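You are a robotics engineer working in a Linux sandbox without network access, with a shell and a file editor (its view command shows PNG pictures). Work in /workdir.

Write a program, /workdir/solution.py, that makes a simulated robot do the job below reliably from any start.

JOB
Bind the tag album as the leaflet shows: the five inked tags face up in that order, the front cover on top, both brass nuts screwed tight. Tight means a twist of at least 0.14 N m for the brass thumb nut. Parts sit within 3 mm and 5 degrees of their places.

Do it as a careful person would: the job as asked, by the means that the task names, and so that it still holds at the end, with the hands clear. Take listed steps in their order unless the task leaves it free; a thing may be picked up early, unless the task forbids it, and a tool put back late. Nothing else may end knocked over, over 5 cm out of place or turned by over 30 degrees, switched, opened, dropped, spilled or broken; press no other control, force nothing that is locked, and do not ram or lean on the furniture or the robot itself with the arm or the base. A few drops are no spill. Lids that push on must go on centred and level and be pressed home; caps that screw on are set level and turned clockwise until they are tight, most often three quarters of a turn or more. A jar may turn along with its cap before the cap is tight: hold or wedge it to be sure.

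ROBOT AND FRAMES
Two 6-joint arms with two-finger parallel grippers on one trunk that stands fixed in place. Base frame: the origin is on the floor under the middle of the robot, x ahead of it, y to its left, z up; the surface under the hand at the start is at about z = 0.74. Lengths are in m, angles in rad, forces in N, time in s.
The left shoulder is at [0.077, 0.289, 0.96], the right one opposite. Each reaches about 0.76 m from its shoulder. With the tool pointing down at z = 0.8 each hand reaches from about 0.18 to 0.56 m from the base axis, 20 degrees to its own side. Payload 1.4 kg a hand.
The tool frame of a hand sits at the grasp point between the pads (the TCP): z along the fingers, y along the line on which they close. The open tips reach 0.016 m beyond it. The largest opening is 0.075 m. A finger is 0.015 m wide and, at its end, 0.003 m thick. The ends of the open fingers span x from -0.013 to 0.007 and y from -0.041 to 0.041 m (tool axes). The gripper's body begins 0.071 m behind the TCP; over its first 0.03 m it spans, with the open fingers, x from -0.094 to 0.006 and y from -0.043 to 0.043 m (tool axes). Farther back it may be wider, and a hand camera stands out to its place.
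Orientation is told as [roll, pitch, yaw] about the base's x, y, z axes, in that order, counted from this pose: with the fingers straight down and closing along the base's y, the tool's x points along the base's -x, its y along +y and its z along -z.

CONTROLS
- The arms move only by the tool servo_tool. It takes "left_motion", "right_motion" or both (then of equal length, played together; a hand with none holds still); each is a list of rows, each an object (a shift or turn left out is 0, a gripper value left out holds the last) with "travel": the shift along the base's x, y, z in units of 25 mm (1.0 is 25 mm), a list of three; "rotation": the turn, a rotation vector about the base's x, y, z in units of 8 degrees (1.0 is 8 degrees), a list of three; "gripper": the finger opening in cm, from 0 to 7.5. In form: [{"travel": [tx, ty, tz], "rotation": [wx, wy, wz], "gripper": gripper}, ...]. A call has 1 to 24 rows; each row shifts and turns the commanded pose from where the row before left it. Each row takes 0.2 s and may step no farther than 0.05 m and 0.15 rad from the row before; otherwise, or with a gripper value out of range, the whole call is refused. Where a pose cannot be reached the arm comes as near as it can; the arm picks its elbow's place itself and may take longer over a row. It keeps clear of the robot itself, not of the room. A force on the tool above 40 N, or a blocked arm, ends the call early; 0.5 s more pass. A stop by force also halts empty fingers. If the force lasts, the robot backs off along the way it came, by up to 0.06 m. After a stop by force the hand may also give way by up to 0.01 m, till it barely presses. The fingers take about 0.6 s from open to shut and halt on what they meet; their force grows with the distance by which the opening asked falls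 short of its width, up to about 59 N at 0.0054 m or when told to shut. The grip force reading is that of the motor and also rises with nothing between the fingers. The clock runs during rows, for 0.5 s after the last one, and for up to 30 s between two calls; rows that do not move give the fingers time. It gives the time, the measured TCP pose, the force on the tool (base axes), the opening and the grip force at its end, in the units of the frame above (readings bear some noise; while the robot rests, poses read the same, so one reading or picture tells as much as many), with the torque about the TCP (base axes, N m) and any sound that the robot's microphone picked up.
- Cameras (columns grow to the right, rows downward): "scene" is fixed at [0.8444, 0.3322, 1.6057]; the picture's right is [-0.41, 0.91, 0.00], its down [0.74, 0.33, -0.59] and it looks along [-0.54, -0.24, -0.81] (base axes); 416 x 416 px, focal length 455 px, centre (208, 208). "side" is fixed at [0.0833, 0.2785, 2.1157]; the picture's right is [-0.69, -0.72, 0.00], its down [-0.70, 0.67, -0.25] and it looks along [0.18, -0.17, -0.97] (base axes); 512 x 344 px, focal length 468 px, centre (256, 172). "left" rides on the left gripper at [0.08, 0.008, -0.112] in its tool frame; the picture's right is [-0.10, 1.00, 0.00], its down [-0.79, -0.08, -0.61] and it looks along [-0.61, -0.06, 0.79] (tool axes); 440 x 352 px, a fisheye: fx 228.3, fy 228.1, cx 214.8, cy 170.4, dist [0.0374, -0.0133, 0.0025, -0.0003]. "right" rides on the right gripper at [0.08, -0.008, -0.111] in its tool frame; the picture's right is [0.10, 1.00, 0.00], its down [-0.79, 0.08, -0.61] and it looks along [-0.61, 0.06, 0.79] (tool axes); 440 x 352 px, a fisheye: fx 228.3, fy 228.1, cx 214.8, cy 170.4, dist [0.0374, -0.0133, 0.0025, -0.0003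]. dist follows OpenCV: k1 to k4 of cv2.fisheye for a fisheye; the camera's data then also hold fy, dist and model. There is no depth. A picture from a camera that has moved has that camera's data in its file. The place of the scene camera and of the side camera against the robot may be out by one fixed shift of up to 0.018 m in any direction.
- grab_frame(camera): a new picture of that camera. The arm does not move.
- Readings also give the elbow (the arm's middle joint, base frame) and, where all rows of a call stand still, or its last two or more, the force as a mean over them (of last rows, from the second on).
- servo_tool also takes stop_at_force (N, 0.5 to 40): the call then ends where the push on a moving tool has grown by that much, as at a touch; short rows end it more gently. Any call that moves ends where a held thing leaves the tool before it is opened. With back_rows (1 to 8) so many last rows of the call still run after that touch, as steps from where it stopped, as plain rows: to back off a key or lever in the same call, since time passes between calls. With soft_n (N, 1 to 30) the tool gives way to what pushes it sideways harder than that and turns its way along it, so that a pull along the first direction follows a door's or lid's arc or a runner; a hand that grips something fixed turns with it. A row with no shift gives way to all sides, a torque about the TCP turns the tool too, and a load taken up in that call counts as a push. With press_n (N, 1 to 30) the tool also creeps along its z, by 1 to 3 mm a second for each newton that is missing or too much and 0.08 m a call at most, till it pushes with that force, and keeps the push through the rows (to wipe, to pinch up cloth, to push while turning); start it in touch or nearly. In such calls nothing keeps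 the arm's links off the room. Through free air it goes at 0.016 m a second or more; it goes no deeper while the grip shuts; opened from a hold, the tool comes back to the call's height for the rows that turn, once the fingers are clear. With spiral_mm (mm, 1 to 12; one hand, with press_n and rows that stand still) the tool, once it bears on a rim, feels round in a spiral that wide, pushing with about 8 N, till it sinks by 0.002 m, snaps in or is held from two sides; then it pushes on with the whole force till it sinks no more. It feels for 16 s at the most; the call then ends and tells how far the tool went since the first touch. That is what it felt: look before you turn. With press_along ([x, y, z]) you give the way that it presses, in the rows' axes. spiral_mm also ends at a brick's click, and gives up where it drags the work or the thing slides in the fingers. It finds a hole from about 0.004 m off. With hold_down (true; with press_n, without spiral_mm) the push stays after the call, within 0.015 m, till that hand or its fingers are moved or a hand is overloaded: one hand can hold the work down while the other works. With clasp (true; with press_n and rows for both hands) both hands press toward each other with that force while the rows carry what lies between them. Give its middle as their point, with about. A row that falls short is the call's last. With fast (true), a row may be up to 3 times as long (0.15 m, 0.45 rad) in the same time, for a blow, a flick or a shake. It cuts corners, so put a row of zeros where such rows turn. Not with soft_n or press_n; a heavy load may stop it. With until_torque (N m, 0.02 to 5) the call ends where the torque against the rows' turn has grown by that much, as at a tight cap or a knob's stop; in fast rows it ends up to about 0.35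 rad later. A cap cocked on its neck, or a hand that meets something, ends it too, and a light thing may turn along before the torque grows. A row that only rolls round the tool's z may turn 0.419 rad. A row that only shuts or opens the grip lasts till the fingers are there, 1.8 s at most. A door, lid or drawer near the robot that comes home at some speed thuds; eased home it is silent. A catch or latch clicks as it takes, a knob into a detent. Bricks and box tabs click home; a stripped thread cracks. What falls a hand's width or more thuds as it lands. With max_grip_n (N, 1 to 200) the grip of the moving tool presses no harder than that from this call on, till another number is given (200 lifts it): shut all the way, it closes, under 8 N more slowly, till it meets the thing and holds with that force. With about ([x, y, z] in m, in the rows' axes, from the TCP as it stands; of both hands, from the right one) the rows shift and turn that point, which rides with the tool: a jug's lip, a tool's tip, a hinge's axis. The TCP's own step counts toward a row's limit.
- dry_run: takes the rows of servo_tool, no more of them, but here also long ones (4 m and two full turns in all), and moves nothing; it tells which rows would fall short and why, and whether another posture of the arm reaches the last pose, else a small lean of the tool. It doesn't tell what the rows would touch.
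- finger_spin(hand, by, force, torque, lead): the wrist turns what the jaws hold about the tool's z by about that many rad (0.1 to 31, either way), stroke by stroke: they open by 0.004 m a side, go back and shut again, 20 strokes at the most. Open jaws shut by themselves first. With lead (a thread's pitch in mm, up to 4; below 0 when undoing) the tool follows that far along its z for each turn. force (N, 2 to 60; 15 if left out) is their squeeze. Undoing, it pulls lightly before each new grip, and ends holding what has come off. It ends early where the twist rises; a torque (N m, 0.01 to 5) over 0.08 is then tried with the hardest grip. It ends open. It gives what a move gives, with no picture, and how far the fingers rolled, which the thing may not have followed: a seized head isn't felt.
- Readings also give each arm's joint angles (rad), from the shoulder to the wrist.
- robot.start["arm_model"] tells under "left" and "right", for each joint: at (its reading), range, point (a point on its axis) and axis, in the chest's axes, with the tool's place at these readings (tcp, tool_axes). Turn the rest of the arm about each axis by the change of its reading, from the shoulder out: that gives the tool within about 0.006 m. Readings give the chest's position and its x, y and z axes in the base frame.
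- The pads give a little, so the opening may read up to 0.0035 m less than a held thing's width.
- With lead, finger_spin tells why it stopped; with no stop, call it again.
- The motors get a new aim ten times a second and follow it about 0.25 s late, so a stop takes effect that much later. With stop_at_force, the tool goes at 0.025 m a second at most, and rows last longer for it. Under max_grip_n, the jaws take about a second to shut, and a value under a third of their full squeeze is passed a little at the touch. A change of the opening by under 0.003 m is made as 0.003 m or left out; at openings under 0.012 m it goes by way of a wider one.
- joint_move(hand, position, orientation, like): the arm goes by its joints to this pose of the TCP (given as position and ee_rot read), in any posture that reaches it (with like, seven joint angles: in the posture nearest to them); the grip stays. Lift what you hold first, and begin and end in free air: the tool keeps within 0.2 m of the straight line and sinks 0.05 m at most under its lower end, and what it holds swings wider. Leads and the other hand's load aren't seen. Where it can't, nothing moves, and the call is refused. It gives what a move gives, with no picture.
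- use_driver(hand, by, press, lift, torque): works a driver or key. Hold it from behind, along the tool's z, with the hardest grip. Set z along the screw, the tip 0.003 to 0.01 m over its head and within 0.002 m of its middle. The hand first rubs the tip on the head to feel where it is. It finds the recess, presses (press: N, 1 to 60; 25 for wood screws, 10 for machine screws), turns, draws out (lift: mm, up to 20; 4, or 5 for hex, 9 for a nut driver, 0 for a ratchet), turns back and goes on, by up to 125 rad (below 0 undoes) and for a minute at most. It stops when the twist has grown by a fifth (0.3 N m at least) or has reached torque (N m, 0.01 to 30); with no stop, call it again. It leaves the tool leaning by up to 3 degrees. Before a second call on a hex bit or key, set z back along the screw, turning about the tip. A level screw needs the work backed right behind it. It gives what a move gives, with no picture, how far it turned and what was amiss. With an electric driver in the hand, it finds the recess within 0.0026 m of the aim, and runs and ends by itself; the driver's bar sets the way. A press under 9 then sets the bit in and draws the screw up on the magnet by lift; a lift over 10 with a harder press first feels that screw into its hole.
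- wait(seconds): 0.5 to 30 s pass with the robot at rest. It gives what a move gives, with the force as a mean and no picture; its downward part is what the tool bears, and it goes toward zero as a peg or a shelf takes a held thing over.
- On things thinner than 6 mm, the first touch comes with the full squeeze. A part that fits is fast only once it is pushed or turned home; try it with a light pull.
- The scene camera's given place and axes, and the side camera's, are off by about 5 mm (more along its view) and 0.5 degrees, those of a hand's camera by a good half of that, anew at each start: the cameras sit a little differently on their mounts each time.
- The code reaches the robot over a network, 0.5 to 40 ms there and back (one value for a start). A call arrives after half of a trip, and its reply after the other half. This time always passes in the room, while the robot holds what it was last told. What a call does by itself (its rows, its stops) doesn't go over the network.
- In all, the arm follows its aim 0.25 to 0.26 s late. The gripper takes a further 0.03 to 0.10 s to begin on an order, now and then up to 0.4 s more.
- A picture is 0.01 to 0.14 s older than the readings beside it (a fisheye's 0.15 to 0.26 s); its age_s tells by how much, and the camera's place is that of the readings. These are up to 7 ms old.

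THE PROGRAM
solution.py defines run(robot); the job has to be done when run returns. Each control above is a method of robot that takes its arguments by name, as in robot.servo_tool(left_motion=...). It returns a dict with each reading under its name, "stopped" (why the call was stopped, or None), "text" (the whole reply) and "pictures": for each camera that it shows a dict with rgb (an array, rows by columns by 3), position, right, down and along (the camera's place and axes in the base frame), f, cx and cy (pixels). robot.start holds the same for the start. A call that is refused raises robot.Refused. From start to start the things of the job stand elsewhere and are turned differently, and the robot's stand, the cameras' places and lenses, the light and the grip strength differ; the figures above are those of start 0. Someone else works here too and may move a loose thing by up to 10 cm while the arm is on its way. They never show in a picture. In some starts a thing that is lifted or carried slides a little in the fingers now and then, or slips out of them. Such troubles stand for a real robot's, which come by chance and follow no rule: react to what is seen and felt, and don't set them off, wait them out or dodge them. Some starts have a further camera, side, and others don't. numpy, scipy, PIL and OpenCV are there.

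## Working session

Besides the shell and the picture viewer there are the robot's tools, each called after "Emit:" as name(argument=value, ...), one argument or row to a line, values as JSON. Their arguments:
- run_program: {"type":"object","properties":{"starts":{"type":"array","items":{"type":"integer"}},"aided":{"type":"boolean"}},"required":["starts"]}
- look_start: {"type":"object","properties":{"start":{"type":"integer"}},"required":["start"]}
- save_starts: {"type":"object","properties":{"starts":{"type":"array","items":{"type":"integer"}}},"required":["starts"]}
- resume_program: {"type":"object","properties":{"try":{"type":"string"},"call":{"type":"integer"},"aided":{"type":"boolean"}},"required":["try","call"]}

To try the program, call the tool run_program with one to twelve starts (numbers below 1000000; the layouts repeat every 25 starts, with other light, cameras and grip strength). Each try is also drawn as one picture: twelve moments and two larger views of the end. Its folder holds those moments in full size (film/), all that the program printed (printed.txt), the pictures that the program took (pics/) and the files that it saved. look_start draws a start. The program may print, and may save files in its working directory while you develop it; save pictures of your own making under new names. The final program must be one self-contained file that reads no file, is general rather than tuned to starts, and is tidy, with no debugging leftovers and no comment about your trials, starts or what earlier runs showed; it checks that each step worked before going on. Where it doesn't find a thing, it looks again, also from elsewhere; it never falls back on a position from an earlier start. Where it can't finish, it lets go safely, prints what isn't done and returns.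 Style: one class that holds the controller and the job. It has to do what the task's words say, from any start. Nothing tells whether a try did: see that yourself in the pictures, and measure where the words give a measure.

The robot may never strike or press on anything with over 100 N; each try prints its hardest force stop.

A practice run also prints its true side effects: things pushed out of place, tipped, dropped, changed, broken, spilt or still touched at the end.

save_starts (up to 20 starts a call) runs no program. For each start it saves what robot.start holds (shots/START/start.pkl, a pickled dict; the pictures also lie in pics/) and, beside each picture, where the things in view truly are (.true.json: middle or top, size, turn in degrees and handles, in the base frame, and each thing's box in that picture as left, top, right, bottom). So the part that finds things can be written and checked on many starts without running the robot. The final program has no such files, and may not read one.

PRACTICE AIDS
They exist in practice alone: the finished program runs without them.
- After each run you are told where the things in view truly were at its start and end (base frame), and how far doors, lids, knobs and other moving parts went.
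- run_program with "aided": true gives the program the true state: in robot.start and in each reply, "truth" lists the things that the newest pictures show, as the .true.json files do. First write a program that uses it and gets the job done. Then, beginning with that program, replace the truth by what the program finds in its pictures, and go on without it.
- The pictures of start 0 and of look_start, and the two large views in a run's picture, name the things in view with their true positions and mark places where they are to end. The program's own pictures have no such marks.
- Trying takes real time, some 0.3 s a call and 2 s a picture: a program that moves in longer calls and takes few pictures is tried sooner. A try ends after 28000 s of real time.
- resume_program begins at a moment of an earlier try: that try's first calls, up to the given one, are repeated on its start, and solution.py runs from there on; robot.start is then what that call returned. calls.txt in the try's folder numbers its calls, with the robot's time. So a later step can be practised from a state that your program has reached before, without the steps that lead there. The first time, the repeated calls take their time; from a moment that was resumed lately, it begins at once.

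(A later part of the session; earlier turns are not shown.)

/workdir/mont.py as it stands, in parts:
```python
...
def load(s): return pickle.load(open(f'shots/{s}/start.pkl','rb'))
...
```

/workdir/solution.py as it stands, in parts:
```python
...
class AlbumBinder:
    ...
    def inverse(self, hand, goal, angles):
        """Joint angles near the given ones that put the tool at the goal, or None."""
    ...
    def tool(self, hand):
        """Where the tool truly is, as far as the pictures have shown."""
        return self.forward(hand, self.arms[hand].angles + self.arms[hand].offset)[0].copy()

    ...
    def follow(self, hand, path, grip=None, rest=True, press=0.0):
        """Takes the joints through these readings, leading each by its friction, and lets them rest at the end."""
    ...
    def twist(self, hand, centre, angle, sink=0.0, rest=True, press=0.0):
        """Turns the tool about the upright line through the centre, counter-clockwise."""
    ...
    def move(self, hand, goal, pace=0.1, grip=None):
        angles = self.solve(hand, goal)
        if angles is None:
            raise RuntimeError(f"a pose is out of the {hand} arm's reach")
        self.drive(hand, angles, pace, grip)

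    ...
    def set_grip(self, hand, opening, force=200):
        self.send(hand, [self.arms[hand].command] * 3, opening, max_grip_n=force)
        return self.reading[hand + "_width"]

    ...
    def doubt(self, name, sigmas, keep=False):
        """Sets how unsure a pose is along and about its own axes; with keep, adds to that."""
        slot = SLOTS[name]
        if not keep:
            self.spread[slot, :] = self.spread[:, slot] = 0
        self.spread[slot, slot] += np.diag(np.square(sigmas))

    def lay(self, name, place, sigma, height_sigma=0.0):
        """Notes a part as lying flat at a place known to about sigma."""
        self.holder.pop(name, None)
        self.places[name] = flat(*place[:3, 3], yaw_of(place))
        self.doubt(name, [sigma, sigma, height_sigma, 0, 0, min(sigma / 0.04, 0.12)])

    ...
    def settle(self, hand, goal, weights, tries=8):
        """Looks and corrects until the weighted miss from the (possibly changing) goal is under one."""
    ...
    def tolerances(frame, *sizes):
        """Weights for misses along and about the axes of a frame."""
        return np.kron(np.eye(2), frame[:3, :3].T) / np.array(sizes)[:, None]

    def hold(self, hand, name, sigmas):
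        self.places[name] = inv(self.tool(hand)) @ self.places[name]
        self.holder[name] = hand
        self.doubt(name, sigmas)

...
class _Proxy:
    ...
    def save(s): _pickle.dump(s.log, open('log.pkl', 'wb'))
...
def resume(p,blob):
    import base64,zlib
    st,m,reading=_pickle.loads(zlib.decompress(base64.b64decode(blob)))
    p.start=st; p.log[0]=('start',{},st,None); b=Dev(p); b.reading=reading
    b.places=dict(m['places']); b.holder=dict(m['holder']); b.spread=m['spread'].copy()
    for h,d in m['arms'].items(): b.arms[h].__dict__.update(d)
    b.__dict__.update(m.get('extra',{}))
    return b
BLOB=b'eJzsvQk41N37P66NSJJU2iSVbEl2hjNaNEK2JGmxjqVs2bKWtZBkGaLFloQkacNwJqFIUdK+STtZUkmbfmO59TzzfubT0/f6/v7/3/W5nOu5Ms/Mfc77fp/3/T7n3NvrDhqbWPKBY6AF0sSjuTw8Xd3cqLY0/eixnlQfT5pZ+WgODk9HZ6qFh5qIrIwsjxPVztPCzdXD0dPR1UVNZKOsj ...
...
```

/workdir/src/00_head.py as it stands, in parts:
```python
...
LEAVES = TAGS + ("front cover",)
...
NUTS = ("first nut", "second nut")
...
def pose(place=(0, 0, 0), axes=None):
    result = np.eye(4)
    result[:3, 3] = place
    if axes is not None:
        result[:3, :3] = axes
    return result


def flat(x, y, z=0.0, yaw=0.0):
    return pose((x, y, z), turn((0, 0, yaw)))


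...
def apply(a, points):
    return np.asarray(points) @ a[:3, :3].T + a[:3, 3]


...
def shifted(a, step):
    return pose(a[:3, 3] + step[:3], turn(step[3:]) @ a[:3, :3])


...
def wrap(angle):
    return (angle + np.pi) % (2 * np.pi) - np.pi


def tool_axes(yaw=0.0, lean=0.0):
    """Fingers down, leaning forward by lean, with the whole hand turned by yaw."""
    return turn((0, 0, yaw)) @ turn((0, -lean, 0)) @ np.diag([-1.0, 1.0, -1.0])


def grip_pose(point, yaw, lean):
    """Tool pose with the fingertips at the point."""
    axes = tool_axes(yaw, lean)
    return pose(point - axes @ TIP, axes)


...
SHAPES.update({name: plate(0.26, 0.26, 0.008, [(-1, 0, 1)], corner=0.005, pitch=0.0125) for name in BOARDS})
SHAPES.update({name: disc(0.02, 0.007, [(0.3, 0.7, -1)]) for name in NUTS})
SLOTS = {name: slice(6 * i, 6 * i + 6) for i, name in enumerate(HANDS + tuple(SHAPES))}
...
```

```bash
cd /workdir; cat devlog.py mk.py vw.py dv.py tr.py; cat exp8.py exp9.py exp12.py
```

```text
import pickle as _pickle
class _Proxy:
    def __init__(s, robot):
        s._r = robot; s.start = robot.start; s.Refused = robot.Refused; s.log = [('start', {}, robot.start, None)]; s.tag = None
    def __getattr__(s, name):
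        f = getattr(s._r, name)
        def call(**k):
            r = f(**k); s.log.append((name, k, r, s.tag))
            if r.get('stopped') or 'reach' in r['text']: print('   !', len(s.log) - 1, name, r.get('stopped'), [l for l in r['text'].split('\n') if 'reach' in l])
            return r
        return call
    def save(s): _pickle.dump(s.log, open('log.pkl', 'wb'))
np.set_printoptions(precision=1, suppress=True, linewidth=200)
_NAMES={'album back':'album back','album front cover':'front cover','album tag board':'tag board','album cover board':'cover board',**{c+' album tag':c+' tag' for c in('blue','green','yellow','orange','pink')}}
def true_places(things):
    out={}; k=0
    for t in things:
        n=_NAMES.get(t['name'])
        if 'nut' in t['name']: n=NUTS[k]; k+=1
        if n: out[n]=flat(*t['centre'][:2],t['foot_top_z'][0]+(.012 if 'nut' in n else SHAPES[n].thickness),np.radians(t['yaw']+90))
    return out
class Dev(AlbumBinder):
    n=0
    def say(s,*a): print('  ',len(s.robot.log)-1,*a)
    def look(s,hand,*a,**k):
        v=AlbumBinder.look(s,hand,*a,**k); s.snap(v); return v
    def snap(s,v):
        s.robot.log[-1]=s.robot.log[-1][:3]+(dict(places=dict(s.places),holder=dict(s.holder),spread=s.spread.copy(),support=dict(v.support),opening=v.opening,hand=v.hand,
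            arms={h:dict(angles=a.angles.copy(),offset=a.offset.copy(),mount=a.mount.copy(),lag=a.lag.copy(),command=a.command.copy()) for h,a in s.arms.items()},
            edges={n:(m.strip[:,[1,-2]].astype(np.float32),m.good) for n,m in getattr(v,'edges',{}).items()}),)
def resume(p,blob):
    import base64,zlib
    st,m,reading=_pickle.loads(zlib.decompress(base64.b64decode(blob)))
    p.start=st; p.log[0]=('start',{},st,None); b=Dev(p); b.reading=reading
    b.places=dict(m['places']); b.holder=dict(m['holder']); b.spread=m['spread'].copy()
    for h,d in m['arms'].items(): b.arms[h].__dict__.update(d)
    b.__dict__.update(m.get('extra',{}))
    return b
"""mk.py exp.py [run call]: builds solution.py for a practice run, optionally with the state at a grab_frame call embedded"""
import sys,glob,pickle,zlib,base64,numpy as np
from dv import *
src=''.join(open(f).read() for f in sorted(glob.glob('src/*.py'))+['devlog.py'])
if len(sys.argv)>2:
    S=build(); L=pickle.load(open(glob.glob(f'runs/{sys.argv[2]}*/log.pkl')[0],'rb')); i=int(sys.argv[3]); m=dict(L[i][3]); m.pop('edges')
    st=dict(L[0][2]); st['pictures']={k:{a:b for a,b in p.items() if a!='rgb'} for k,p in st['pictures'].items()}
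    for h in S.HANDS:
        if 'command' not in m['arms'][h]:
            C=S.AlbumBinder(types.SimpleNamespace(start=L[0][2])).arms[h].command
            for n,k,r,_ in L[1:i+1]:
                for row in k.get(h+'_motion',[]): C=S.shifted(C,np.r_[np.array(row['travel'])*.025,np.array(row['rotation'])*np.radians(8)])
            m['arms'][h]['command']=C
    reading=[r for n,k,r,_ in L[:i+1] if 'left_position' in r][-1]; reading={k:v for k,v in reading.items() if k!='pictures'}
    src+='BLOB=%r\n'%base64.b64encode(zlib.compress(pickle.dumps((st,m,reading))))
open('solution.py','w').write(src+open(sys.argv[1]).read())
import sys; from dv import *
def restore(S,L,i):
    b=S.AlbumBinder(types.SimpleNamespace(start=L[0][2])); m=L[i][3]
    b.reading=[r for n,k,r,_ in L[:i+1] if 'left_position' in r][-1]
    b.places=dict(m['places']); b.holder=dict(m['holder']); b.spread=m['spread'].copy()
    for h,d in m['arms'].items(): b.arms[h].__dict__.update({k:v.copy() for k,v in d.items()})
    v=b.make_view(m['hand'],L[i][2]['pictures'][m['hand']]); return b,v,m
def show(S,L,i,scale=2,box=(60,0,380,250),raw=False,gamma=.75):
    b,v,m=restore(S,L,i)
    im=cv2.resize((255*(v.image/255.)**gamma).astype(np.uint8),None,fx=scale,fy=scale,interpolation=cv2.INTER_CUBIC)
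    P=lambda u:tuple(int(round(x)) for x in np.clip(((np.asarray(u)+.5)*scale-.5)*8,-1e6,1e6))
    if not raw:
        for n,(st,good) in m['edges'].items():
            for s,g in zip(st,good): cv2.line(im,P(s[0]),P(s[1]),(0,255,255) if g else (255,0,0),1,cv2.LINE_AA,3)
        if 'album back' in b.places:
            for p in S.POSTS: cv2.circle(im,P(b.pixels(v,S.apply(b.in_tool(v,'album back'),[*p,S.POST_HEIGHT]))),10,(255,255,255),-1,cv2.LINE_AA,3)
        for n in b.holder:
            for p in (S.POSTS if n in S.LEAVES else [(0,0)]): cv2.circle(im,P(b.pixels(v,S.apply(b.in_tool(v,n),[*p,0]))),20,(0,255,0),1,cv2.LINE_AA,3)
    x0,y0,x1,y1=[int(t*scale) for t in box]; im=im[y0:y1,x0:x1].copy(); cv2.putText(im,str(i),(4,18),0,.6,(255,255,0),2); return im
if __name__=='__main__':
    import argparse; A=argparse.ArgumentParser(); A.add_argument('run'); A.add_argument('calls'); A.add_argument('-s',type=float,default=1.6); A.add_argument('-c',type=int,default=3); A.add_argument('-b',default='60,0,380,250'); A.add_argument('-r',action='store_true'); A.add_argument('-v',action='store_true'); a=A.parse_args()
    S=build(); L=pickle.load(open(glob.glob(f'runs/{a.run}*/log.pkl')[0],'rb')); idx=[]
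    for t in a.calls.split(','):
        lo,hi=(t.split('-')*2)[:2]; idx+=[i for i in range(int(lo),min(int(hi)+1,len(L))) if L[i][0]=='grab_frame' and isinstance(L[i][3],dict)]
    if a.v:
        for i in idx: print(i,{k:(round(x[0],2),x[1]) for k,x in L[i][3]['support'].items()})
    save('v/a.png',mont([show(S,L,i,a.s,[int(x) for x in a.b.split(',')],a.r) for i in idx],a.c))
import numpy as np, cv2, glob, pickle, types, json, sys
from mont import *
np.set_printoptions(precision=2,suppress=True,linewidth=220)
def build(extra=()):
    src=''.join(open(f).read() for f in sorted(glob.glob('/workdir/src/*.py'))+list(extra))
    open('/workdir/built.py','w').write(src)
    import importlib, built; return importlib.reload(built)
def draw(S,b,view,scale=2.5,shadows=True,rows=260):
    im=cv2.resize((255*(view.image/255.)**.8).astype(np.uint8),None,fx=scale,fy=scale,interpolation=cv2.INTER_CUBIC)
    P=lambda u:tuple(int(round(v)) for v in ((np.asarray(u)+.5)*scale-.5)*8)
    if shadows:
        for o in getattr(view,'gripper',[]): cv2.polylines(im,[np.array([P(u) for u in o])],True,(0,160,255),1,cv2.LINE_AA,3)
    for n,m in getattr(view,'edges',{}).items():
        for s,g in zip(m.strip,m.good): cv2.line(im,P(s[1]),P(s[-2]),(0,255,255) if g else (255,0,0),1,cv2.LINE_AA,3)
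    if 'album back' in b.places:
        for p in S.POSTS: cv2.circle(im,P(b.pixels(view,S.apply(b.in_tool(view,'album back'),[*p,S.POST_HEIGHT]))),12,(255,255,255),-1,cv2.LINE_AA,3)
    for n in b.holder:
        for p in (S.POSTS if n in S.LEAVES else [(0,0)]): cv2.circle(im,P(b.pixels(view,S.apply(b.in_tool(view,n),[*p,0]))),24,(0,255,0),1,cv2.LINE_AA,3)
    return im[:int(rows*scale)]
NAMES={'album back':'album back','album front cover':'front cover','album tag board':'tag board','album cover board':'cover board',**{c+' album tag':c+' tag' for c in('blue','green','yellow','orange','pink')}}
def true_places(S,things):
    out={}; k=0
    for t in things:
        n=NAMES.get(t['name'])
        if 'nut' in t['name']: n=S.NUTS[k]; k+=1
        if n: out[n]=S.flat(*t['centre'][:2],t['foot_top_z'][0]+(.012 if 'nut' in n else S.SHAPES[n].thickness),np.radians(t['yaw']+90))
    return out
import json,glob,numpy as np
def truth(s):
    T={}
    for f in glob.glob(f'shots/{s}/pics/*.true.json'):
        for t in json.load(open(f))['things']:
            n=t['name']
            if 'nut' in n:
                n='nut%.3f'%t['centre'][1]
            T[n]=t
    nuts=sorted([k for k in T if k.startswith('nut')])
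    for i,k in enumerate(nuts): T['nut%d'%i]=T.pop(k)
    return T
if __name__=='__main__':
    for s in range(25):
        T=truth(s)
        def f(n):
            if n not in T: return '-'
            t=T[n]; return '%6.3f %6.3f %5.3f %5.0f'%(*t['centre'],t['yaw'])
        print(s,'|',f('album back'),'|',f('album tag board'),'|',f('album cover board'),'|',f('album leaflet'))
    for s in range(25):
        T=truth(s); out=[]
        for n,t in sorted(T.items()):
            if 'board' in n or 'leaflet' in n or 'back' in n: continue
            b=T['album tag board'] if t['centre'][1]>0 else T['album cover board']
            a=np.radians(b['yaw']); d=np.array(t['centre'][:2])-b['centre'][:2]
            out.append('%s %4.0f %4.0f %3.0f'%(n.replace('album ','')[:5],1000*(d@[np.cos(a),np.sin(a)]),1000*(d@[-np.sin(a),np.cos(a)]),t['yaw']-b['yaw']))
        print(s,' | '.join(out))

def run(robot):
    p=_Proxy(robot); b=Dev(p)
    try:
        T=true_places(robot.start['truth'])
        for h,sg in (('left',1),('right',-1)):
            V=[]
            for y in (.15,.25,.35):
                b.move(h,pose((.32,y*sg,.93),tool_axes(0,.3))); V.append(b.look(h))
            m=b.arms[h].mount.copy(); print('calib',b.calibrate(h,V),(b.arms[h].mount-m)[:3,3]*1000)
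        for n,A in T.items(): b.lay(n,A,.002)
        for h in HANDS: b.look(h); b.look(h)
        for i,n in enumerate(LEAVES):
            h='left' if i<4 else 'right'
            if i==4: b.move('left',pose((.32,.3,.93),tool_axes(0,.3)))
            print(n); b.take_leaf(h,n,.35); b.thread_leaf(h,n,.0024*i)
        n=NUTS[0]; h='right'
        goal=lambda: grip_pose(b.places[n][:3,3]+[0,0,-.007],0.3,0)
        b.move(h,raised(goal(),.08),grip=.045); b.look(h)
        b.move(h,raised(goal(),.03)); b.look(h)
        b.move(h,goal(),pace=.03)
        b.settle(h,goal,b.tolerances(flat(0,0,0,.3),.0012,.0015,.0012,.025,.025,.1))
        print(b.set_grip(h,0,20))
        b.hold(h,n,[.001,.002,.0005,.01,.01,0]); b.look(h)
        b.move(h,raised(b.tool(h),.05)); b.look(h)
        b.move(h,pose((.40,-.05,.93),tool_axes(.6,0))); b.look(h)
        b.move('left',pose((.40,.05,.93),turn((0,0,-1.2))@turn((0,-.95,0))@tool_axes())); b.look('left')
        print(b.places[n])
    finally: p.save()

def run(robot):
    p=_Proxy(robot); b=resume(p,BLOB)
    try:
        n=NUTS[0]; h='right'
        b.move(h,pose((.38,-.06,.85),tool_axes(.6,0))); b.doubt(h,[.01]*6,keep=True); b.look(h); b.look(h)
        b.move('left',pose((.36,.10,.90),tool_axes(-1.3,.8))); b.look('left')
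        b.move('left',pose((.37,.0,.86),tool_axes(-1.3,.8))); b.look('left')
        b.move('left',pose((.36,.08,.86),tool_axes(-1.3,.8))); b.look('left')
        print(b.places[n])
        def goal(height):
            post=apply(b.places['album back'],[*POSTS[0],POST_HEIGHT+.012+height])
            axes=tool_axes(.6,0); return pose(post-axes@b.places[n][:3,3],axes)
        b.move(h,goal(.02)); b.look(h); b.look('left')
        b.move(h,goal(.005),pace=.03)
        arm=b.arms[h]; J=b.forward(h,arm.angles+arm.offset)[1]; sh=J[:,1]/J[2,1]
        W=np.vstack([(np.eye(6)[:2]-np.outer(sh[:2],np.eye(6)[2]))/.0006,np.eye(6)[2]/.004,np.eye(6)[3:5]/.035,np.eye(6)[5]/.2])
        b.settle(h,lambda:shifted(goal(0),sh*.004),W,14); b.look('left')
        for k in range(4):
            b.drive(h,arm.angles-np.eye(6)[1]*(.004+.001*k)/J[2,1],pace=.01); b.look(h); b.look('left')
            print(gap(b.tool(h),goal(0))*1000,b.reading['right_wrist_force'],[t for t in p.log[-1][2].get('truth',[]) if 'nut' in t['name']])
        for k in range(3):
            r=robot.finger_spin(hand=h,by=3.0,force=20,lead=0.8); p.log.append(('finger_spin',{},r,None)); b.note(r); print(r['text'][-700:]); b.look(h); b.look('left')
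            print([t for t in p.log[-1][2].get('truth',[]) if 'nut' in t['name'] or 'back' in t['name']])
    finally: p.save()

def run(robot):
    p=_Proxy(robot); b=resume(p,BLOB)
    try:
        n=NUTS[0]; h='right'; arm=b.arms[h]
        b.move('left',pose((.33,.25,.86),tool_axes(-1.3,.7)))
        def tell(tag):
            b.doubt('album back',[.002,.002,0,0,0,.03],keep=True); b.doubt('front cover',[.002,.002,0,0,0,.03],keep=True)
            b.look(h); T=p.log[-1][2]['truth']; N=min([t for t in T if 'nut' in t['name']],key=lambda t:-t['centre'][1]); B=[t for t in T if 'back' in t['name']][0]; r=b.reading
            print(tag,N['centre'],N['foot_top_z'],N['yaw'],N['tilt'],'back',B['yaw'],B['tilt'],'F',r['right_wrist_force'],'Mz',r['right_moment'][2],'lag5',round((b.inverse(h,arm.command,arm.angles)-arm.angles)[5]*1000),r['right_width'],[v for k,v in r.items() if 'sound' in k])
        for k in LEAVES[:5]: b.places.pop(k)
        b.set_grip(h,0,200); tell('start'); high=0
        for stroke in range(22):
            for part in range(4):
                b.twist(h,apply(b.tool(h),[0.003,0,0]),-.45,sink=.0002,rest=False,press=12 if not high else 22)
                if part in (1,3) or b.reading['right_moment'][2]>.12: tell(f'{stroke}.{part}')
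                high+=b.reading['right_moment'][2]>.14
                if high>5: break
            b.follow(h,np.array([arm.angles])); b.set_grip(h,.04)
            if high>5: tell('end'); break
            if n in b.holder: b.lay(n,b.place(n),.002,.001)
            b.twist(h,apply(b.tool(h),[0.003,0,0]),.6-np.arctan2(-b.tool(h)[0,1],b.tool(h)[1,1]))
            b.doubt(n,[.003,.003,.001,0,0,0],keep=True); b.look(h)
            goal=lambda: grip_pose(b.places[n][:3,3]+[0,0,-.007],0.6,0)
            b.move(h,goal(),pace=.03); b.say=lambda *a:None
            b.settle(h,goal,b.tolerances(flat(0,0,0,.6),.002,.002,.002,.035,.035,.1),3)
            b.set_grip(h,0,200); b.hold(h,n,[.001,.002,.0005,.01,.01,0])
    finally: p.save()
```

View /workdir/start0/pics/000_scene.png

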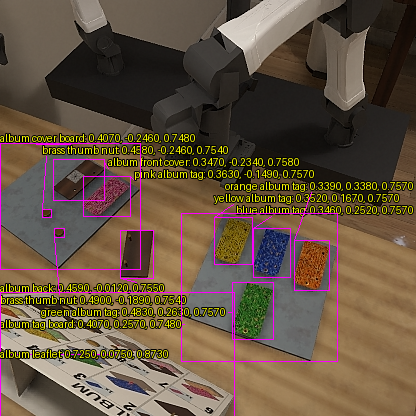

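```bash
cd /workdir; python tr.py | head -52; ls runs; cat mont.py; python - <<'E'
import pickle
s=pickle.load(open('shots/3/start.pkl','rb'))
print({k:(v if k not in('pictures','arm_model','text') else '...') for k,v in s.items()})
print(s['arm_model'])
print({k:{a:(b.shape if a=='rgb' else b) for a,b in p.items()} for k,p in s['pictures'].items()})
E
```

```text
0 |  0.459 -0.012 0.755   113 |  0.407  0.257 0.748   -86 |  0.407 -0.246 0.748  -101 |  0.725  0.075 0.873   -94
1 |  0.489  0.073 0.755    -8 |  0.550  0.315 0.748   -90 |  0.569 -0.190 0.748   -79 | -
2 |  0.394  0.023 0.755   -46 |  0.421  0.280 0.748  -103 |  0.409 -0.225 0.748   -97 | -
3 |  0.485  0.030 0.755  -139 |  0.412  0.267 0.748   -92 |  0.417 -0.193 0.748   -96 |  0.736  0.136 0.873   -96
4 |  0.462 -0.103 0.755    89 |  0.502  0.215 0.748   -88 |  0.486 -0.336 0.748   -85 | -
5 |  0.394 -0.055 0.755  -101 |  0.408  0.202 0.748   -79 |  0.422 -0.335 0.748   -97 |  0.696 -0.079 0.873   -85
6 |  0.321  0.014 0.755    68 |  0.372  0.250 0.748   -90 |  0.398 -0.274 0.748   -89 |  0.664  0.106 0.873   -77
7 |  0.495 -0.047 0.755   106 | - |  0.588 -0.330 0.748   -87 | -
8 |  0.411  0.060 0.755    80 |  0.407  0.263 0.748   -86 |  0.436 -0.248 0.748   -89 | -
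9 |  0.548  0.065 0.755   122 |  0.519  0.315 0.748   -86 |  0.500 -0.215 0.748  -108 | -
10 |  0.338  0.039 0.755    64 |  0.411  0.263 0.748   -86 |  0.425 -0.238 0.748   -87 |  0.689  0.007 0.873   -93
11 |  0.465 -0.083 0.755    97 |  0.404  0.146 0.748   -88 |  0.404 -0.375 0.748   -94 |  0.699 -0.141 0.873  -102
12 |  0.460 -0.042 0.755    89 |  0.403  0.172 0.748   -86 |  0.413 -0.324 0.748   -89 |  0.689 -0.032 0.873   -89
13 |  0.465 -0.056 0.755    58 |  0.460  0.183 0.748  -107 |  0.484 -0.314 0.748  -100 | -
14 |  0.526  0.090 0.755    90 |  0.538  0.364 0.748   -85 |  0.521 -0.185 0.748   -91 | -
15 |  0.412  0.006 0.755  -146 |  0.487  0.251 0.748   -88 |  0.455 -0.266 0.748   -80 | -
16 |  0.314 -0.032 0.755   -13 |  0.353  0.232 0.748  -116 |  0.388 -0.264 0.748   -86 |  0.661 -0.107 0.873   -95
17 |  0.434 -0.054 0.755   -76 |  0.410  0.236 0.748   -99 |  0.400 -0.285 0.748   -90 |  0.697 -0.127 0.873   -83
18 |  0.342 -0.051 0.755   -43 |  0.412  0.248 0.748   -93 |  0.419 -0.286 0.748   -98 |  0.743  0.004 0.873   -94
19 |  0.352 -0.068 0.755    43 |  0.407  0.233 0.748  -101 |  0.449 -0.284 0.748   -88 |  0.729  0.055 0.873   -90
20 |  0.410  0.115 0.755  -127 |  0.392  0.336 0.748   -93 |  0.378 -0.158 0.748   -94 |  0.670  0.184 0.873   -92
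21 |  0.390  0.081 0.755    31 |  0.467  0.316 0.748  -103 |  0.477 -0.182 0.748   -93 | -
22 |  0.520  0.007 0.755    87 |  0.481  0.265 0.748   -88 |  0.464 -0.227 0.748   -85 | -
23 |  0.323 -0.036 0.755   180 |  0.371  0.232 0.748  -100 |  0.360 -0.278 0.748   -96 |  0.689  0.047 0.873   -98
24 |  0.438  0.072 0.755   -42 |  0.510  0.353 0.748   -91 |  0.507 -0.150 0.748   -87 | -
0 front   -0  -61   0 | blue     1  -61   0 | green   -1   76   0 | nut0  -72   71 251 | nut1  -10   50 180 | orang  -86  -62   0 | pink   -87  -62   0 | yello   86  -61   0
1 front    0  -62   0 | blue    -0  -62   0 | green    0   76   0 | nut0  -80   49 180 | nut1  -10   50 180 | orang  -86  -62   0 | pink   -86  -63   0 | yello   86  -62   0
2 front   -1  -62   0 | blue     0  -63   0 | green   -0   76   0 | nut0  -80   51 180 | nut1   -9   50 180 | orang  -86  -63   0 | pink   -86  -61   0 | yello   86  -62   0
3 front   -0  -62   0 | blue     0  -62   0 | green    1   76   0 | nut0  -80   50 180 | nut1  -10   50 180 | orang  -86  -62   0 | pink   -86  -61   0 | yello   86  -63   0
4 front    1  -62   0 | blue    -0  -62   0 | green    1   76   0 | nut0  -93   37 -19 | nut1  -26   47 165 | orang  -86  -61   0 | pink   -86  -63   0 | yello   86  -62   0
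5 front   -0  -63   0 | blue     1  -61   0 | green   -0   76   0 | nut0  -81   50 180 | nut1  -27   58 257 | orang  -85  -62   0 | pink   -86  -63   0 | yello   87  -61   0
6 front   -0  -62   0 | blue    -0  -62   0 | green    1   76   0 | nut0  -80   50 180 | nut1  -10   50 180 | orang  -86  -61   0 | pink   -86  -62   0 | yello   86  -62   0
003_start0
004_start0
004_start2
005_start0
006_start0
006_start10
006_start12
006_start2
006_start6
007_start0
007_start2
008_start0
009_start5
010_start5
011_start5
012_start5
013_start5
014_start5
import sys, cv2, numpy as np, pickle
def load(s): return pickle.load(open(f'shots/{s}/start.pkl','rb'))
def mont(ims, cols, scale=1, interp=cv2.INTER_CUBIC):
    ims=[cv2.resize(i,None,fx=scale,fy=scale,interpolation=interp) for i in ims]
    h=max(i.shape[0] for i in ims); w=max(i.shape[1] for i in ims)
    rows=(len(ims)+cols-1)//cols
    o=np.zeros((rows*h,cols*w,3),np.uint8)
    for k,i in enumerate(ims):
        o[k//cols*h:k//cols*h+i.shape[0],k%cols*w:k%cols*w+i.shape[1]]=i
    return o
def save(n,im): cv2.imwrite(n,im[...,::-1])
{'stopped': None, 'text': '...', 'time_s': 0.0, 'left_position': [0.332, 0.2203, 0.953], 'left_ee_rot': [0.012, -0.021, -0.014], 'left_wrist_force': [0.0, -0.1, 0.0], 'left_moment': [-0.02, -0.02, -0.03], 'left_width': 0.0749, 'left_gripper_force': 0.0, 'left_joint angles': [0.258, 0.194, 0.0, 1.716, 1.215, 1.587, 0.243], 'left_elbow': [0.129, 0.2819, 1.2191], 'right_position': [0.262, -0.0687, 1.0137], 'right_ee_rot': [0.021, 0.0, 0.016], 'right_wrist_force': [-0.7, 0.0, 0.3], 'right_moment': [0.01, -0.03, -0.02], 'right_width': 0.0749, 'right_gripper_force': 0.1, 'right_joint angles': [0.749, 0.251, 0.0, 1.408, 1.47, 1.555, 0.733], 'right_elbow': [0.1229, -0.2421, 1.2162], 'chest position': [0.0, 0.0001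, 0.96], 'chest axes': [[1.0, 0.0, 0.0], [0.0, 1.0, 0.0], [0.0, 0.0, 1.0]], 'pictures': '...', 'arm_model': '...'}
{'left': {'at': [0.25779, 0.19426, 0.0, 1.71566, 1.21475, 1.5872, 0.24295], 'range': [[-2.58309, 3.01942], [-1.53589, 2.05949], [0.0, 0.0], [0.03491, 3.05433], [-1.53589, 1.53589], [0.03491, 3.10669], [-2.05949, 2.05949]], 'point': [[0.06, 0.3, -0.0409], [0.0793, 0.2949, 0.0], [0.0793, 0.2949, 0.0], [0.1286, 0.2819, 0.259], [0.3713, 0.2179, 0.2341], [0.4107, 0.2075, 0.1608], [0.3733, 0.218, 0.1248]], 'axis': [[0.0, 0.0, -1.0], [0.2549, 0.967, 0.0], [0.0, 0.0, 0.0], [0.2549, 0.967, 0.0], [0.2549, 0.967, 0.0], [0.9668, -0.2549, 0.0169], [-0.0205, -0.0115, 0.9997]], 'slides': [False, False, False, False, False, False, False], 'tcp': [0.332, 0.2202, -0.007], 'tool_axes': [[-0.9997, 0.0148, -0.0204], [0.0145, 0.9998, 0.0118], [0.0205, 0.0115, -0.9997]]}, 'right': {'at': [0.7484, 0.25115, 0.0, 1.40796, 1.46904, 1.55509, 0.73217], 'range': [[-2.58309, 3.01942], [-1.53589, 2.05949], [0.0, 0.0], [0.03491, 3.05433], [-1.53589, 1.53589], [0.03491, 3.10669], [-2.05949, 2.05949]], 'point': [[0.06, -0.3, -0.0409], [0.0746, -0.2864, 0.0], [0.0746, -0.2864, 0.0], [0.1227, -0.2417, 0.2557], [0.3054, -0.0721, 0.2939], [0.3351, -0.0445, 0.2204], [0.3062, -0.0707, 0.1846]], 'axis': [[0.0, 0.0, 1.0], [-0.6804, 0.7328, 0.0], [0.0, 0.0, 0.0], [-0.6804, 0.7328, 0.0], [-0.6804, 0.7328, 0.0], [-0.7328, -0.6804, -0.0134], [-0.0009, 0.0207, -0.9998]], 'slides': [False, False, False, False, False, False, False], 'tcp': [0.262, -0.0687, 0.0536], 'tool_axes': [[-0.9999, -0.0163, 0.0006], [-0.0162, 0.9997, 0.0207], [-0.0009, 0.0207, -0.9998]]}}
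{'scene': {'position': array([0.65  , 0.7039, 1.4142]), 'right': array([-0.8608,  0.5089,  0.    ]), 'down': array([ 0.3357,  0.5679, -0.7515]), 'along': array([-0.3825, -0.6469, -0.6597]), 'f': 390.3, 'cx': 208.0, 'cy': 208.0, 'age_s': 0.098, 'rgb': (416, 416, 3)}, 'right': {'position': array([ 0.1829, -0.0804,  1.1247]), 'right': array([-0.1116,  0.9935,  0.0196]), 'down': array([0.7853, 0.0761, 0.6144]), 'along': array([ 0.609 ,  0.084 , -0.7887]), 'f': 228.3, 'cx': 214.8, 'cy': 170.4, 'fy': 228.1, 'dist': array([ 0.0374, -0.0133,  0.0025, -0.0003]), 'model': 'fisheye', 'age_s': 0.225, 'rgb': (352, 440, 3)}, 'left': {'position': array([0.2495, 0.2282, 1.0624]), 'right': array([0.1138, 0.9934, 0.0126]), 'down': array([ 0.772 , -0.0964,  0.6283]), 'along': array([ 0.6254, -0.0618, -0.7779]), 'f': 228.3, 'cx': 214.8, 'cy': 170.4, 'fy': 228.1, 'dist': array([ 0.0374, -0.0133,  0.0025, -0.0003]), 'model': 'fisheye', 'age_s': 0.209, 'rgb': (352, 440, 3)}, 'side': {'position': array([0.1719, 0.3072, 1.7047]), 'right': array([-0.7949, -0.6067,  0.    ]), 'down': array([-0.5886,  0.7712, -0.2422]), 'along': array([ 0.147 , -0.1926, -0.9702]), 'f': 354.3, 'cx': 256.0, 'cy': 172.0, 'age_s': 0.115, 'rgb': (344, 512, 3)}}Traceback (most recent call last):
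  File "/workdir/tr.py", line 24, in <module>
    b=T['album tag board'] if t['centre'][1]>0 else T['album cover board']
      ~^^^^^^^^^^^^^^^^^^^
KeyError: 'album tag board'
```

```bash
cd /workdir; cat > exp13.py <<'E'

def run(robot):
    p=_Proxy(robot); b=resume(p,BLOB)
    try:
        n=NUTS[0]; h='right'; arm=b.arms[h]
        b.move('left',pose((.25,.4,.9),tool_axes(0,.3)))
        def truth():
            T=[r for _,_,r,_ in p.log if 'truth' in r][-1]['truth']
            return min([t for t in T if 'nut' in t['name']],key=lambda t:-t['centre'][1]),[t for t in T if 'back' in t['name']][0]
        def tell(tag,look=True):
            r=b.reading; s=''
            if look:
                p.grab_frame(camera=h); N,B=truth(); s=(N['centre'],N['foot_top_z'],N['yaw'],'back',B['centre'][:2],B['yaw'])
            print(tag,*s,'q5 %.2f'%arm.angles[5],'F',r['right_wrist_force'],'Mz',r['right_moment'][2],'lag5',round((b.inverse(h,arm.command,arm.angles)-arm.angles)[5]*1000),r['right_width'],[v for k,v in r.items() if 'sound' in k],flush=True)
        for k in LEAVES[:5]: b.places.pop(k)
        b.set_grip(h,0,200); tell('start'); high=0
        x,y=b.tool(h)[:2,3]-arm.points[0,:2]; head=np.arctan2(y,x); print('heading',head)
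        for stroke in range(16):
            yaw=np.arctan2(-b.tool(h)[0,1],b.tool(h)[1,1]); left=yaw-(head-1.6); part=0
            while left>.05:
                a=min(left,.8 if not high else .15); left-=a
                b.twist(h,apply(b.tool(h),[0.003,0,0]),-a,sink=.0001,rest=False,press=14 if not high else 25); part+=1
                high+=b.reading['right_moment'][2]>.13 or high>0
                tell(f'{stroke}.{part}',high or left<=.05)
                if high>14: break
            b.follow(h,np.array([arm.angles])); b.set_grip(h,.045)
            if high>14: tell('end'); break
            p.grab_frame(camera=h); N,B=truth()
            A=flat(*N['centre'][:2],N['foot_top_z'][0]+.012)
            b.holder.pop(n,None); b.places[n]=A
            b.twist(h,A[:3,3],wrap(head+1.6-np.arctan2(-b.tool(h)[0,1],b.tool(h)[1,1])-3)+3)
            b.lay(n,A,.0003); b.doubt('album back',[.002,.002,0,0,0,.03],keep=True); b.doubt('front cover',[.002,.002,0,0,0,.03],keep=True)
            goal=lambda: shifted(grip_pose(b.places[n][:3,3]+[0,0,-.007],head+1.6,0),np.zeros(6))
            b.say=lambda *a:None
            k=len(p.log); ok=b.settle(h,goal,b.tolerances(flat(0,0,0,head+1.6),.002,.002,.0015,.035,.035,.1),4); print('   settle',ok,len(p.log)-k)
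            b.set_grip(h,0,200)
            b.hold(h,n,[.001,.002,.0005,.01,.01,0])
    finally: p.save()
E
sed -i 's/disc(0.02, 0.007/disc(0.019, 0.0074/' src/00_head.py; python mk.py exp13.py 011 29; ls -la solution.py
```

```text
-rw-r--r-- 1 agent agent 63238 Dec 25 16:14 solution.py
```

Emit:
resume_program(
  try="011_start5",
  call=226,
  aided=true,
)

```text
start 5: the program ran to its end; ended at 794 s after 283 calls; force stops 0; side effects: none; picture: runs/016_start5/film.png
truly, at the start (base frame, m): album back middle [0.394, -0.055, 0.755], turned -101.0 degrees; blue album tag middle [0.348, 0.189, 0.757], turned -79.0 degrees; green album tag middle [0.483, 0.217, 0.757], turned -79.0 degrees; yellow album tag middle [0.365, 0.105, 0.757], turned -79.0 degrees; orange album tag middle [0.331, 0.274, 0.757], turned -79.0 degrees; pink album tag middle [0.37, -0.242, 0.757], turned -97.0 degrees; album front cover middle [0.36, -0.327, 0.758], turned -97.0 degrees; brass thumb nut middle [0.481, -0.261, 0.754], turned 83.0 degrees; brass thumb nut middle [0.483, -0.315, 0.754], turned 160.0 degrees; album tag board middle [0.408, 0.202, 0.748], turned -79.0 degrees; album cover board middle [0.422, -0.335, 0.748], turned -97.0 degrees; album leaflet middle [0.696, -0.079, 0.873], turned -85.0 degrees
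truly, at the end (base frame, m): album back middle [0.377, -0.057, 0.755], turned -145.0 degrees; blue album tag middle [0.377, -0.057, 0.747], turned -144.0 degrees; green album tag middle [0.377, -0.057, 0.749], turned -144.0 degrees; yellow album tag middle [0.377, -0.057, 0.752], turned -145.0 degrees; orange album tag middle [0.377, -0.057, 0.754], turned -145.0 degrees; pink album tag middle [0.377, -0.057, 0.757], turned -145.0 degrees; album front cover middle [0.377, -0.057, 0.76], turned -145.0 degrees; brass thumb nut middle [0.372, -0.019, 0.769], turned 18.0 degrees; brass thumb nut middle [0.483, -0.315, 0.754], turned 160.0 degrees; album tag board middle [0.408, 0.202, 0.748], turned -79.0 degrees; album leaflet middle [0.696, -0.079, 0.873], turned -85.0 degrees; album cover board middle [0.422, -0.335, 0.748], turned -97.0 degrees
False 9
14.1 q5 -1.14 F [-3.4, -3.2, 10.4] Mz 0.07 lag5 173 0.0 []
14.2 q5 -0.55 F [-0.6, -1.5, 15.2] Mz 0.1 lag5 172 0.0 []
14.3 q5 0.04 F [2.9, 3.2, 10.3] Mz 0.07 lag5 159 0.0 []
14.4 q5 0.61 F [1.7, 2.4, 8.9] Mz 0.09 lag5 171 0.0 []
14.5 [0.362, -0.027, 0.769] [0.763, 0.775] 52.0 back [0.365, -0.066] -146.0 q5 0.73 F [-1.5, -1.2, 1.2] Mz 0.08 lag5 156 0.0 []
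   settle False 9
15.1 [0.368, -0.02, 0.769] [0.763, 0.775] 13.0 back [0.369, -0.058] -151.0 q5 -1.23 F [-1.0, 0.1, 14.5] Mz 0.26 lag5 201 0.0184 []
15.2 [0.368, -0.02, 0.769] [0.763, 0.775] 13.0 back [0.369, -0.058] -151.0 q5 -1.23 F [-2.6, -0.7, 26.5] Mz 0.14 lag5 179 0.0184 []
15.3 [0.368, -0.02, 0.769] [0.763, 0.775] 13.0 back [0.369, -0.058] -151.0 q5 -1.23 F [-3.3, -1.0, 26.7] Mz 0.19 lag5 180 0.0182 []
15.4 [0.368, -0.02, 0.769] [0.763, 0.775] 12.0 back [0.369, -0.058] -151.0 q5 -1.23 F [-2.3, -0.7, 26.5] Mz 0.15 lag5 178 0.0181 []
15.5 [0.368, -0.02, 0.769] [0.763, 0.775] 12.0 back [0.369, -0.058] -151.0 q5 -1.24 F [-1.9, -0.5, 27.6] Mz 0.14 lag5 176 0.0181 []
15.6 [0.368, -0.02, 0.769] [0.763, 0.775] 12.0 back [0.369, -0.058] -151.0 q5 -1.23 F [-2.0, -1.0, 27.6] Mz 0.18 lag5 170 0.0181 []
15.7 [0.368, -0.02, 0.769] [0.763, 0.775] 12.0 back [0.369, -0.058] -151.0 q5 -1.23 F [-2.9, -3.8, 27.4] Mz 0.2 lag5 169 0.0181 []
15.8 [0.369, -0.02, 0.769] [0.763, 0.775] 12.0 back [0.369, -0.058] -151.0 q5 -1.23 F [-2.6, -1.2, 27.1] Mz 0.22 lag5 168 0.0181 []
15.9 [0.369, -0.02, 0.769] [0.763, 0.775] 12.0 back [0.369, -0.058] -151.0 q5 -1.23 F [-3.1, -2.2, 26.8] Mz 0.24 lag5 168 0.0181 []
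15.10 [0.369, -0.019, 0.769] [0.763, 0.775] 12.0 back [0.369, -0.058] -151.0 q5 -1.23 F [-2.8, -3.5, 27.5] Mz 0.2 lag5 165 0.0181 []
15.11 [0.369, -0.019, 0.769] [0.763, 0.775] 12.0 back [0.369, -0.058] -151.0 q5 -1.23 F [-3.4, -2.0, 27.4] Mz 0.18 lag5 166 0.0181 []
15.12 [0.369, -0.019, 0.769] [0.763, 0.776] 12.0 back [0.369, -0.058] -151.0 q5 -1.23 F [-2.5, -1.9, 27.2] Mz 0.16 lag5 164 0.0181 []
15.13 [0.369, -0.019, 0.769] [0.763, 0.776] 12.0 back [0.369, -0.058] -151.0 q5 -1.23 F [-3.4, -2.8, 26.6] Mz 0.18 lag5 163 0.0181 []
15.14 [0.37, -0.019, 0.769] [0.762, 0.776] 12.0 back [0.369, -0.058] -151.0 q5 -1.23 F [-2.9, -1.2, 26.9] Mz 0.16 lag5 164 0.0181 []
15.15 [0.37, -0.019, 0.769] [0.762, 0.776] 12.0 back [0.369, -0.058] -152.0 q5 -1.23 F [-3.7, -2.7, 27.6] Mz 0.18 lag5 161 0.0181 []
end [0.372, -0.019, 0.769] [0.763, 0.775] 18.0 back [0.377, -0.057] -145.0 q5 -1.36 F [2.3, 1.7, -0.1] Mz -0.03 lag5 155 0.0451 []
```

```bash
cd /workdir; cut -c1-170 runs/016_start5/printed.txt | head -100; ls runs
```

```text
start [0.357, -0.031, 0.773] [0.767, 0.779] 100.0 back [0.387, -0.054] -100.0 q5 0.10 F [-2.0, -0.6, 2.1] Mz -0.06 lag5 0 0.0184 []
heading 0.7286697234984183
0.1 q5 0.81 F [1.9, 2.1, 10.5] Mz 0.08 lag5 22 0.0184 []
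0.2 [0.357, -0.031, 0.773] [0.767, 0.779] 18.0 back [0.387, -0.055] -100.0 q5 1.43 F [2.6, 1.2, 11.1] Mz 0.06 lag5 19 0.0184 []
   settle True 3
1.1 q5 -0.76 F [-0.1, -0.4, 16.4] Mz 0.09 lag5 22 0.0184 []
1.2 q5 -0.04 F [3.7, 2.8, 12.1] Mz 0.07 lag5 18 0.0184 []
1.3 q5 0.68 F [2.2, 1.0, 10.5] Mz 0.06 lag5 18 0.0184 []
1.4 [0.355, -0.032, 0.773] [0.767, 0.779] -162.0 back [0.386, -0.055] -99.0 q5 1.43 F [1.7, 2.2, 10.9] Mz 0.07 lag5 16 0.0184 []
   settle True 3
2.1 q5 -0.75 F [-1.6, 0.0, 15.2] Mz 0.07 lag5 19 0.0184 []
2.2 q5 -0.03 F [-3.2, -2.7, 16.6] Mz 0.07 lag5 18 0.0184 []
2.3 q5 0.69 F [0.7, -0.1, 10.4] Mz 0.08 lag5 22 0.0184 []
2.4 [0.355, -0.032, 0.772] [0.766, 0.778] 16.0 back [0.386, -0.056] -100.0 q5 1.44 F [2.5, 1.3, 10.6] Mz 0.06 lag5 15 0.0183 []
   settle True 5
3.1 q5 -0.79 F [-1.3, -1.6, 15.3] Mz 0.07 lag5 21 0.0184 []
3.2 q5 -0.07 F [-2.3, -1.8, 16.5] Mz 0.06 lag5 21 0.0184 []
3.3 q5 0.64 F [3.1, 2.2, 12.4] Mz 0.1 lag5 21 0.0184 []
3.4 [0.355, -0.032, 0.772] [0.766, 0.778] -163.0 back [0.385, -0.056] -100.0 q5 1.37 F [0.6, 1.8, 11.1] Mz 0.07 lag5 30 0.0184 []
   settle True 3
4.1 q5 -0.76 F [-1.9, -0.9, 15.0] Mz 0.06 lag5 16 0.0184 []
4.2 q5 -0.04 F [-2.1, -2.0, 16.6] Mz 0.05 lag5 21 0.0184 []
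4.3 q5 0.67 F [3.4, 3.2, 11.9] Mz 0.09 lag5 20 0.0184 []
4.4 [0.354, -0.033, 0.772] [0.765, 0.778] 16.0 back [0.384, -0.057] -100.0 q5 1.41 F [0.9, 1.0, 11.0] Mz 0.05 lag5 24 0.0184 []
   settle True 9
5.1 q5 -0.77 F [-2.4, -0.9, 16.3] Mz 0.06 lag5 18 0.0184 []
5.2 q5 -0.05 F [0.0, -0.3, 16.5] Mz 0.09 lag5 19 0.0184 []
5.3 q5 0.65 F [4.1, 2.3, 11.8] Mz 0.05 lag5 23 0.0184 []
5.4 [0.354, -0.033, 0.771] [0.765, 0.777] -164.0 back [0.384, -0.057] -100.0 q5 1.39 F [2.6, 1.6, 11.4] Mz 0.08 lag5 22 0.0184 []
   settle True 5
6.1 q5 -0.75 F [-2.0, -1.2, 14.9] Mz 0.04 lag5 14 0.0184 []
6.2 q5 -0.04 F [-1.2, -1.6, 16.0] Mz 0.03 lag5 19 0.0184 []
6.3 q5 0.68 F [2.7, 1.9, 12.3] Mz 0.08 lag5 20 0.0184 []
6.4 [0.353, -0.034, 0.771] [0.765, 0.777] 14.0 back [0.383, -0.057] -100.0 q5 1.43 F [0.6, 0.4, 10.9] Mz 0.05 lag5 21 0.0184 []
   settle True 5
7.1 q5 -0.76 F [-2.3, -1.5, 14.7] Mz 0.09 lag5 12 0.0184 []
7.2 q5 -0.04 F [-1.8, -1.1, 16.6] Mz 0.08 lag5 14 0.0184 []
7.3 q5 0.68 F [3.2, 2.4, 12.3] Mz 0.1 lag5 16 0.0184 []
7.4 [0.352, -0.034, 0.77] [0.764, 0.776] -167.0 back [0.383, -0.058] -100.0 q5 1.44 F [1.0, 0.8, 10.9] Mz 0.08 lag5 20 0.0184 []
   settle True 3
8.1 q5 -0.78 F [-1.3, -0.3, 13.9] Mz 0.06 lag5 22 0.0185 []
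8.2 q5 -0.06 F [-2.0, -1.6, 16.9] Mz 0.07 lag5 17 0.0185 []
8.3 q5 0.65 F [2.8, 1.3, 11.0] Mz 0.05 lag5 21 0.0185 []
8.4 [0.352, -0.034, 0.77] [0.764, 0.776] 14.0 back [0.382, -0.058] -100.0 q5 1.40 F [2.6, 2.0, 11.7] Mz 0.06 lag5 17 0.0184 []
   settle True 3
9.1 q5 -0.76 F [-1.9, -1.3, 15.3] Mz 0.09 lag5 18 0.0184 []
9.2 q5 -0.04 F [-2.0, -2.1, 15.9] Mz 0.08 lag5 18 0.0184 []
9.3 q5 0.67 F [3.3, 1.5, 11.9] Mz 0.08 lag5 18 0.0184 []
9.4 [0.352, -0.034, 0.77] [0.763, 0.776] -167.0 back [0.382, -0.058] -101.0 q5 1.41 F [1.1, 1.3, 11.2] Mz 0.1 lag5 26 0.0184 []
   settle True 5
10.1 q5 -0.76 F [-1.1, -1.1, 13.6] Mz 0.04 lag5 15 0.0185 []
10.2 q5 -0.04 F [-2.0, -0.8, 15.2] Mz 0.07 lag5 16 0.0185 []
10.3 q5 0.67 F [2.9, 1.4, 11.6] Mz 0.06 lag5 21 0.0184 []
10.4 [0.351, -0.034, 0.769] [0.763, 0.775] 13.0 back [0.381, -0.058] -101.0 q5 1.42 F [2.0, 0.8, 12.0] Mz 0.09 lag5 21 0.0184 []
   settle True 1
   ! 168 servo_tool stopped in row 9 (right hand): the held thing left the tool; the commanded pose is now the measured one []
11.1 q5 -0.86 F [0.1, -0.4, 1.0] Mz -0.05 lag5 138 0.0 []
11.2 q5 -0.28 F [-3.4, -2.8, 10.3] Mz 0.05 lag5 147 0.0 []
11.3 q5 0.28 F [1.3, 1.8, 6.0] Mz 0.08 lag5 147 0.0 []
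11.4 [0.352, -0.056, 0.769] [0.763, 0.775] -21.0 back [0.384, -0.078] -96.0 q5 0.86 F [2.5, 3.9, 5.5] Mz 0.05 lag5 152 0.0 []
   settle False 9
12.1 q5 -1.25 F [-3.1, -1.2, 11.3] Mz 0.06 lag5 178 0.0 []
12.2 q5 -0.62 F [-2.7, -1.3, 11.9] Mz 0.08 lag5 162 0.0 []
12.3 q5 -0.03 F [-2.3, -3.6, 12.0] Mz 0.04 lag5 160 0.0 []
12.4 q5 0.56 F [2.6, 2.8, 8.6] Mz 0.08 lag5 161 0.0 []
12.5 [0.359, -0.044, 0.769] [0.763, 0.775] -158.0 back [0.388, -0.069] -103.0 q5 0.74 F [-3.0, -2.2, 4.4] Mz 0.04 lag5 162 0.0 []
   settle False 9
13.1 q5 -1.23 F [-0.7, -1.1, 13.7] Mz 0.07 lag5 185 0.0184 []
13.2 q5 -0.62 F [-2.1, -2.5, 15.5] Mz 0.08 lag5 168 0.0186 []
13.3 q5 -0.04 F [-2.1, -3.8, 13.3] Mz 0.06 lag5 173 0.0186 []
13.4 q5 0.52 F [3.0, 1.9, 9.8] Mz 0.12 lag5 177 0.0186 []
13.5 [0.356, -0.03, 0.771] [0.764, 0.778] 42.0 back [0.352, -0.07] -157.0 q5 0.67 F [-1.7, -0.6, 7.2] Mz 0.08 lag5 169 0.0186 []
   settle False 9
14.1 q5 -1.14 F [-3.4, -3.2, 10.4] Mz 0.07 lag5 173 0.0 []
14.2 q5 -0.55 F [-0.6, -1.5, 15.2] Mz 0.1 lag5 172 0.0 []
14.3 q5 0.04 F [2.9, 3.2, 10.3] Mz 0.07 lag5 159 0.0 []
14.4 q5 0.61 F [1.7, 2.4, 8.9] Mz 0.09 lag5 171 0.0 []
14.5 [0.362, -0.027, 0.769] [0.763, 0.775] 52.0 back [0.365, -0.066] -146.0 q5 0.73 F [-1.5, -1.2, 1.2] Mz 0.08 lag5 156 0.0 []
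   settle False 9
15.1 [0.368, -0.02, 0.769] [0.763, 0.775] 13.0 back [0.369, -0.058] -151.0 q5 -1.23 F [-1.0, 0.1, 14.5] Mz 0.26 lag5 201 0.0184 []
15.2 [0.368, -0.02, 0.769] [0.763, 0.775] 13.0 back [0.369, -0.058] -151.0 q5 -1.23 F [-2.6, -0.7, 26.5] Mz 0.14 lag5 179 0.0184 []
15.3 [0.368, -0.02, 0.769] [0.763, 0.775] 13.0 back [0.369, -0.058] -151.0 q5 -1.23 F [-3.3, -1.0, 26.7] Mz 0.19 lag5 180 0.0182 []
15.4 [0.368, -0.02, 0.769] [0.763, 0.775] 12.0 back [0.369, -0.058] -151.0 q5 -1.23 F [-2.3, -0.7, 26.5] Mz 0.15 lag5 178 0.0181 []
15.5 [0.368, -0.02, 0.769] [0.763, 0.775] 12.0 back [0.369, -0.058] -151.0 q5 -1.24 F [-1.9, -0.5, 27.6] Mz 0.14 lag5 176 0.0181 []
15.6 [0.368, -0.02, 0.769] [0.763, 0.775] 12.0 back [0.369, -0.058] -151.0 q5 -1.23 F [-2.0, -1.0, 27.6] Mz 0.18 lag5 170 0.0181 []
15.7 [0.368, -0.02, 0.769] [0.763, 0.775] 12.0 back [0.369, -0.058] -151.0 q5 -1.23 F [-2.9, -3.8, 27.4] Mz 0.2 lag5 169 0.0181 []
15.8 [0.369, -0.02, 0.769] [0.763, 0.775] 12.0 back [0.369, -0.058] -151.0 q5 -1.23 F [-2.6, -1.2, 27.1] Mz 0.22 lag5 168 0.0181 []
15.9 [0.369, -0.02, 0.769] [0.763, 0.775] 12.0 back [0.369, -0.058] -151.0 q5 -1.23 F [-3.1, -2.2, 26.8] Mz 0.24 lag5 168 0.0181 []
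15.10 [0.369, -0.019, 0.769] [0.763, 0.775] 12.0 back [0.369, -0.058] -151.0 q5 -1.23 F [-2.8, -3.5, 27.5] Mz 0.2 lag5 165 0.0181 []
15.11 [0.369, -0.019, 0.769] [0.763, 0.775] 12.0 back [0.369, -0.058] -151.0 q5 -1.23 F [-3.4, -2.0, 27.4] Mz 0.18 lag5 166 0.0181 []
15.12 [0.369, -0.019, 0.769] [0.763, 0.776] 12.0 back [0.369, -0.058] -151.0 q5 -1.23 F [-2.5, -1.9, 27.2] Mz 0.16 lag5 164 0.0181 []
15.13 [0.369, -0.019, 0.769] [0.763, 0.776] 12.0 back [0.369, -0.058] -151.0 q5 -1.23 F [-3.4, -2.8, 26.6] Mz 0.18 lag5 163 0.0181 []
15.14 [0.37, -0.019, 0.769] [0.762, 0.776] 12.0 back [0.369, -0.058] -151.0 q5 -1.23 F [-2.9, -1.2, 26.9] Mz 0.16 lag5 164 0.0181 []
15.15 [0.37, -0.019, 0.769] [0.762, 0.776] 12.0 back [0.369, -0.058] -152.0 q5 -1.23 F [-3.7, -2.7, 27.6] Mz 0.18 lag5 161 0.0181 []
end [0.372, -0.019, 0.769] [0.763, 0.775] 18.0 back [0.377, -0.057] -145.0 q5 -1.36 F [2.3, 1.7, -0.1] Mz -0.03 lag5 155 0.0451 []
003_start0
004_start0
004_start2
005_start0
006_start0
006_start10
006_start12
006_start2
006_start6
007_start0
007_start2
008_start0
009_start5
010_start5
011_start5
012_start5
013_start5
014_start5
016_start5
```

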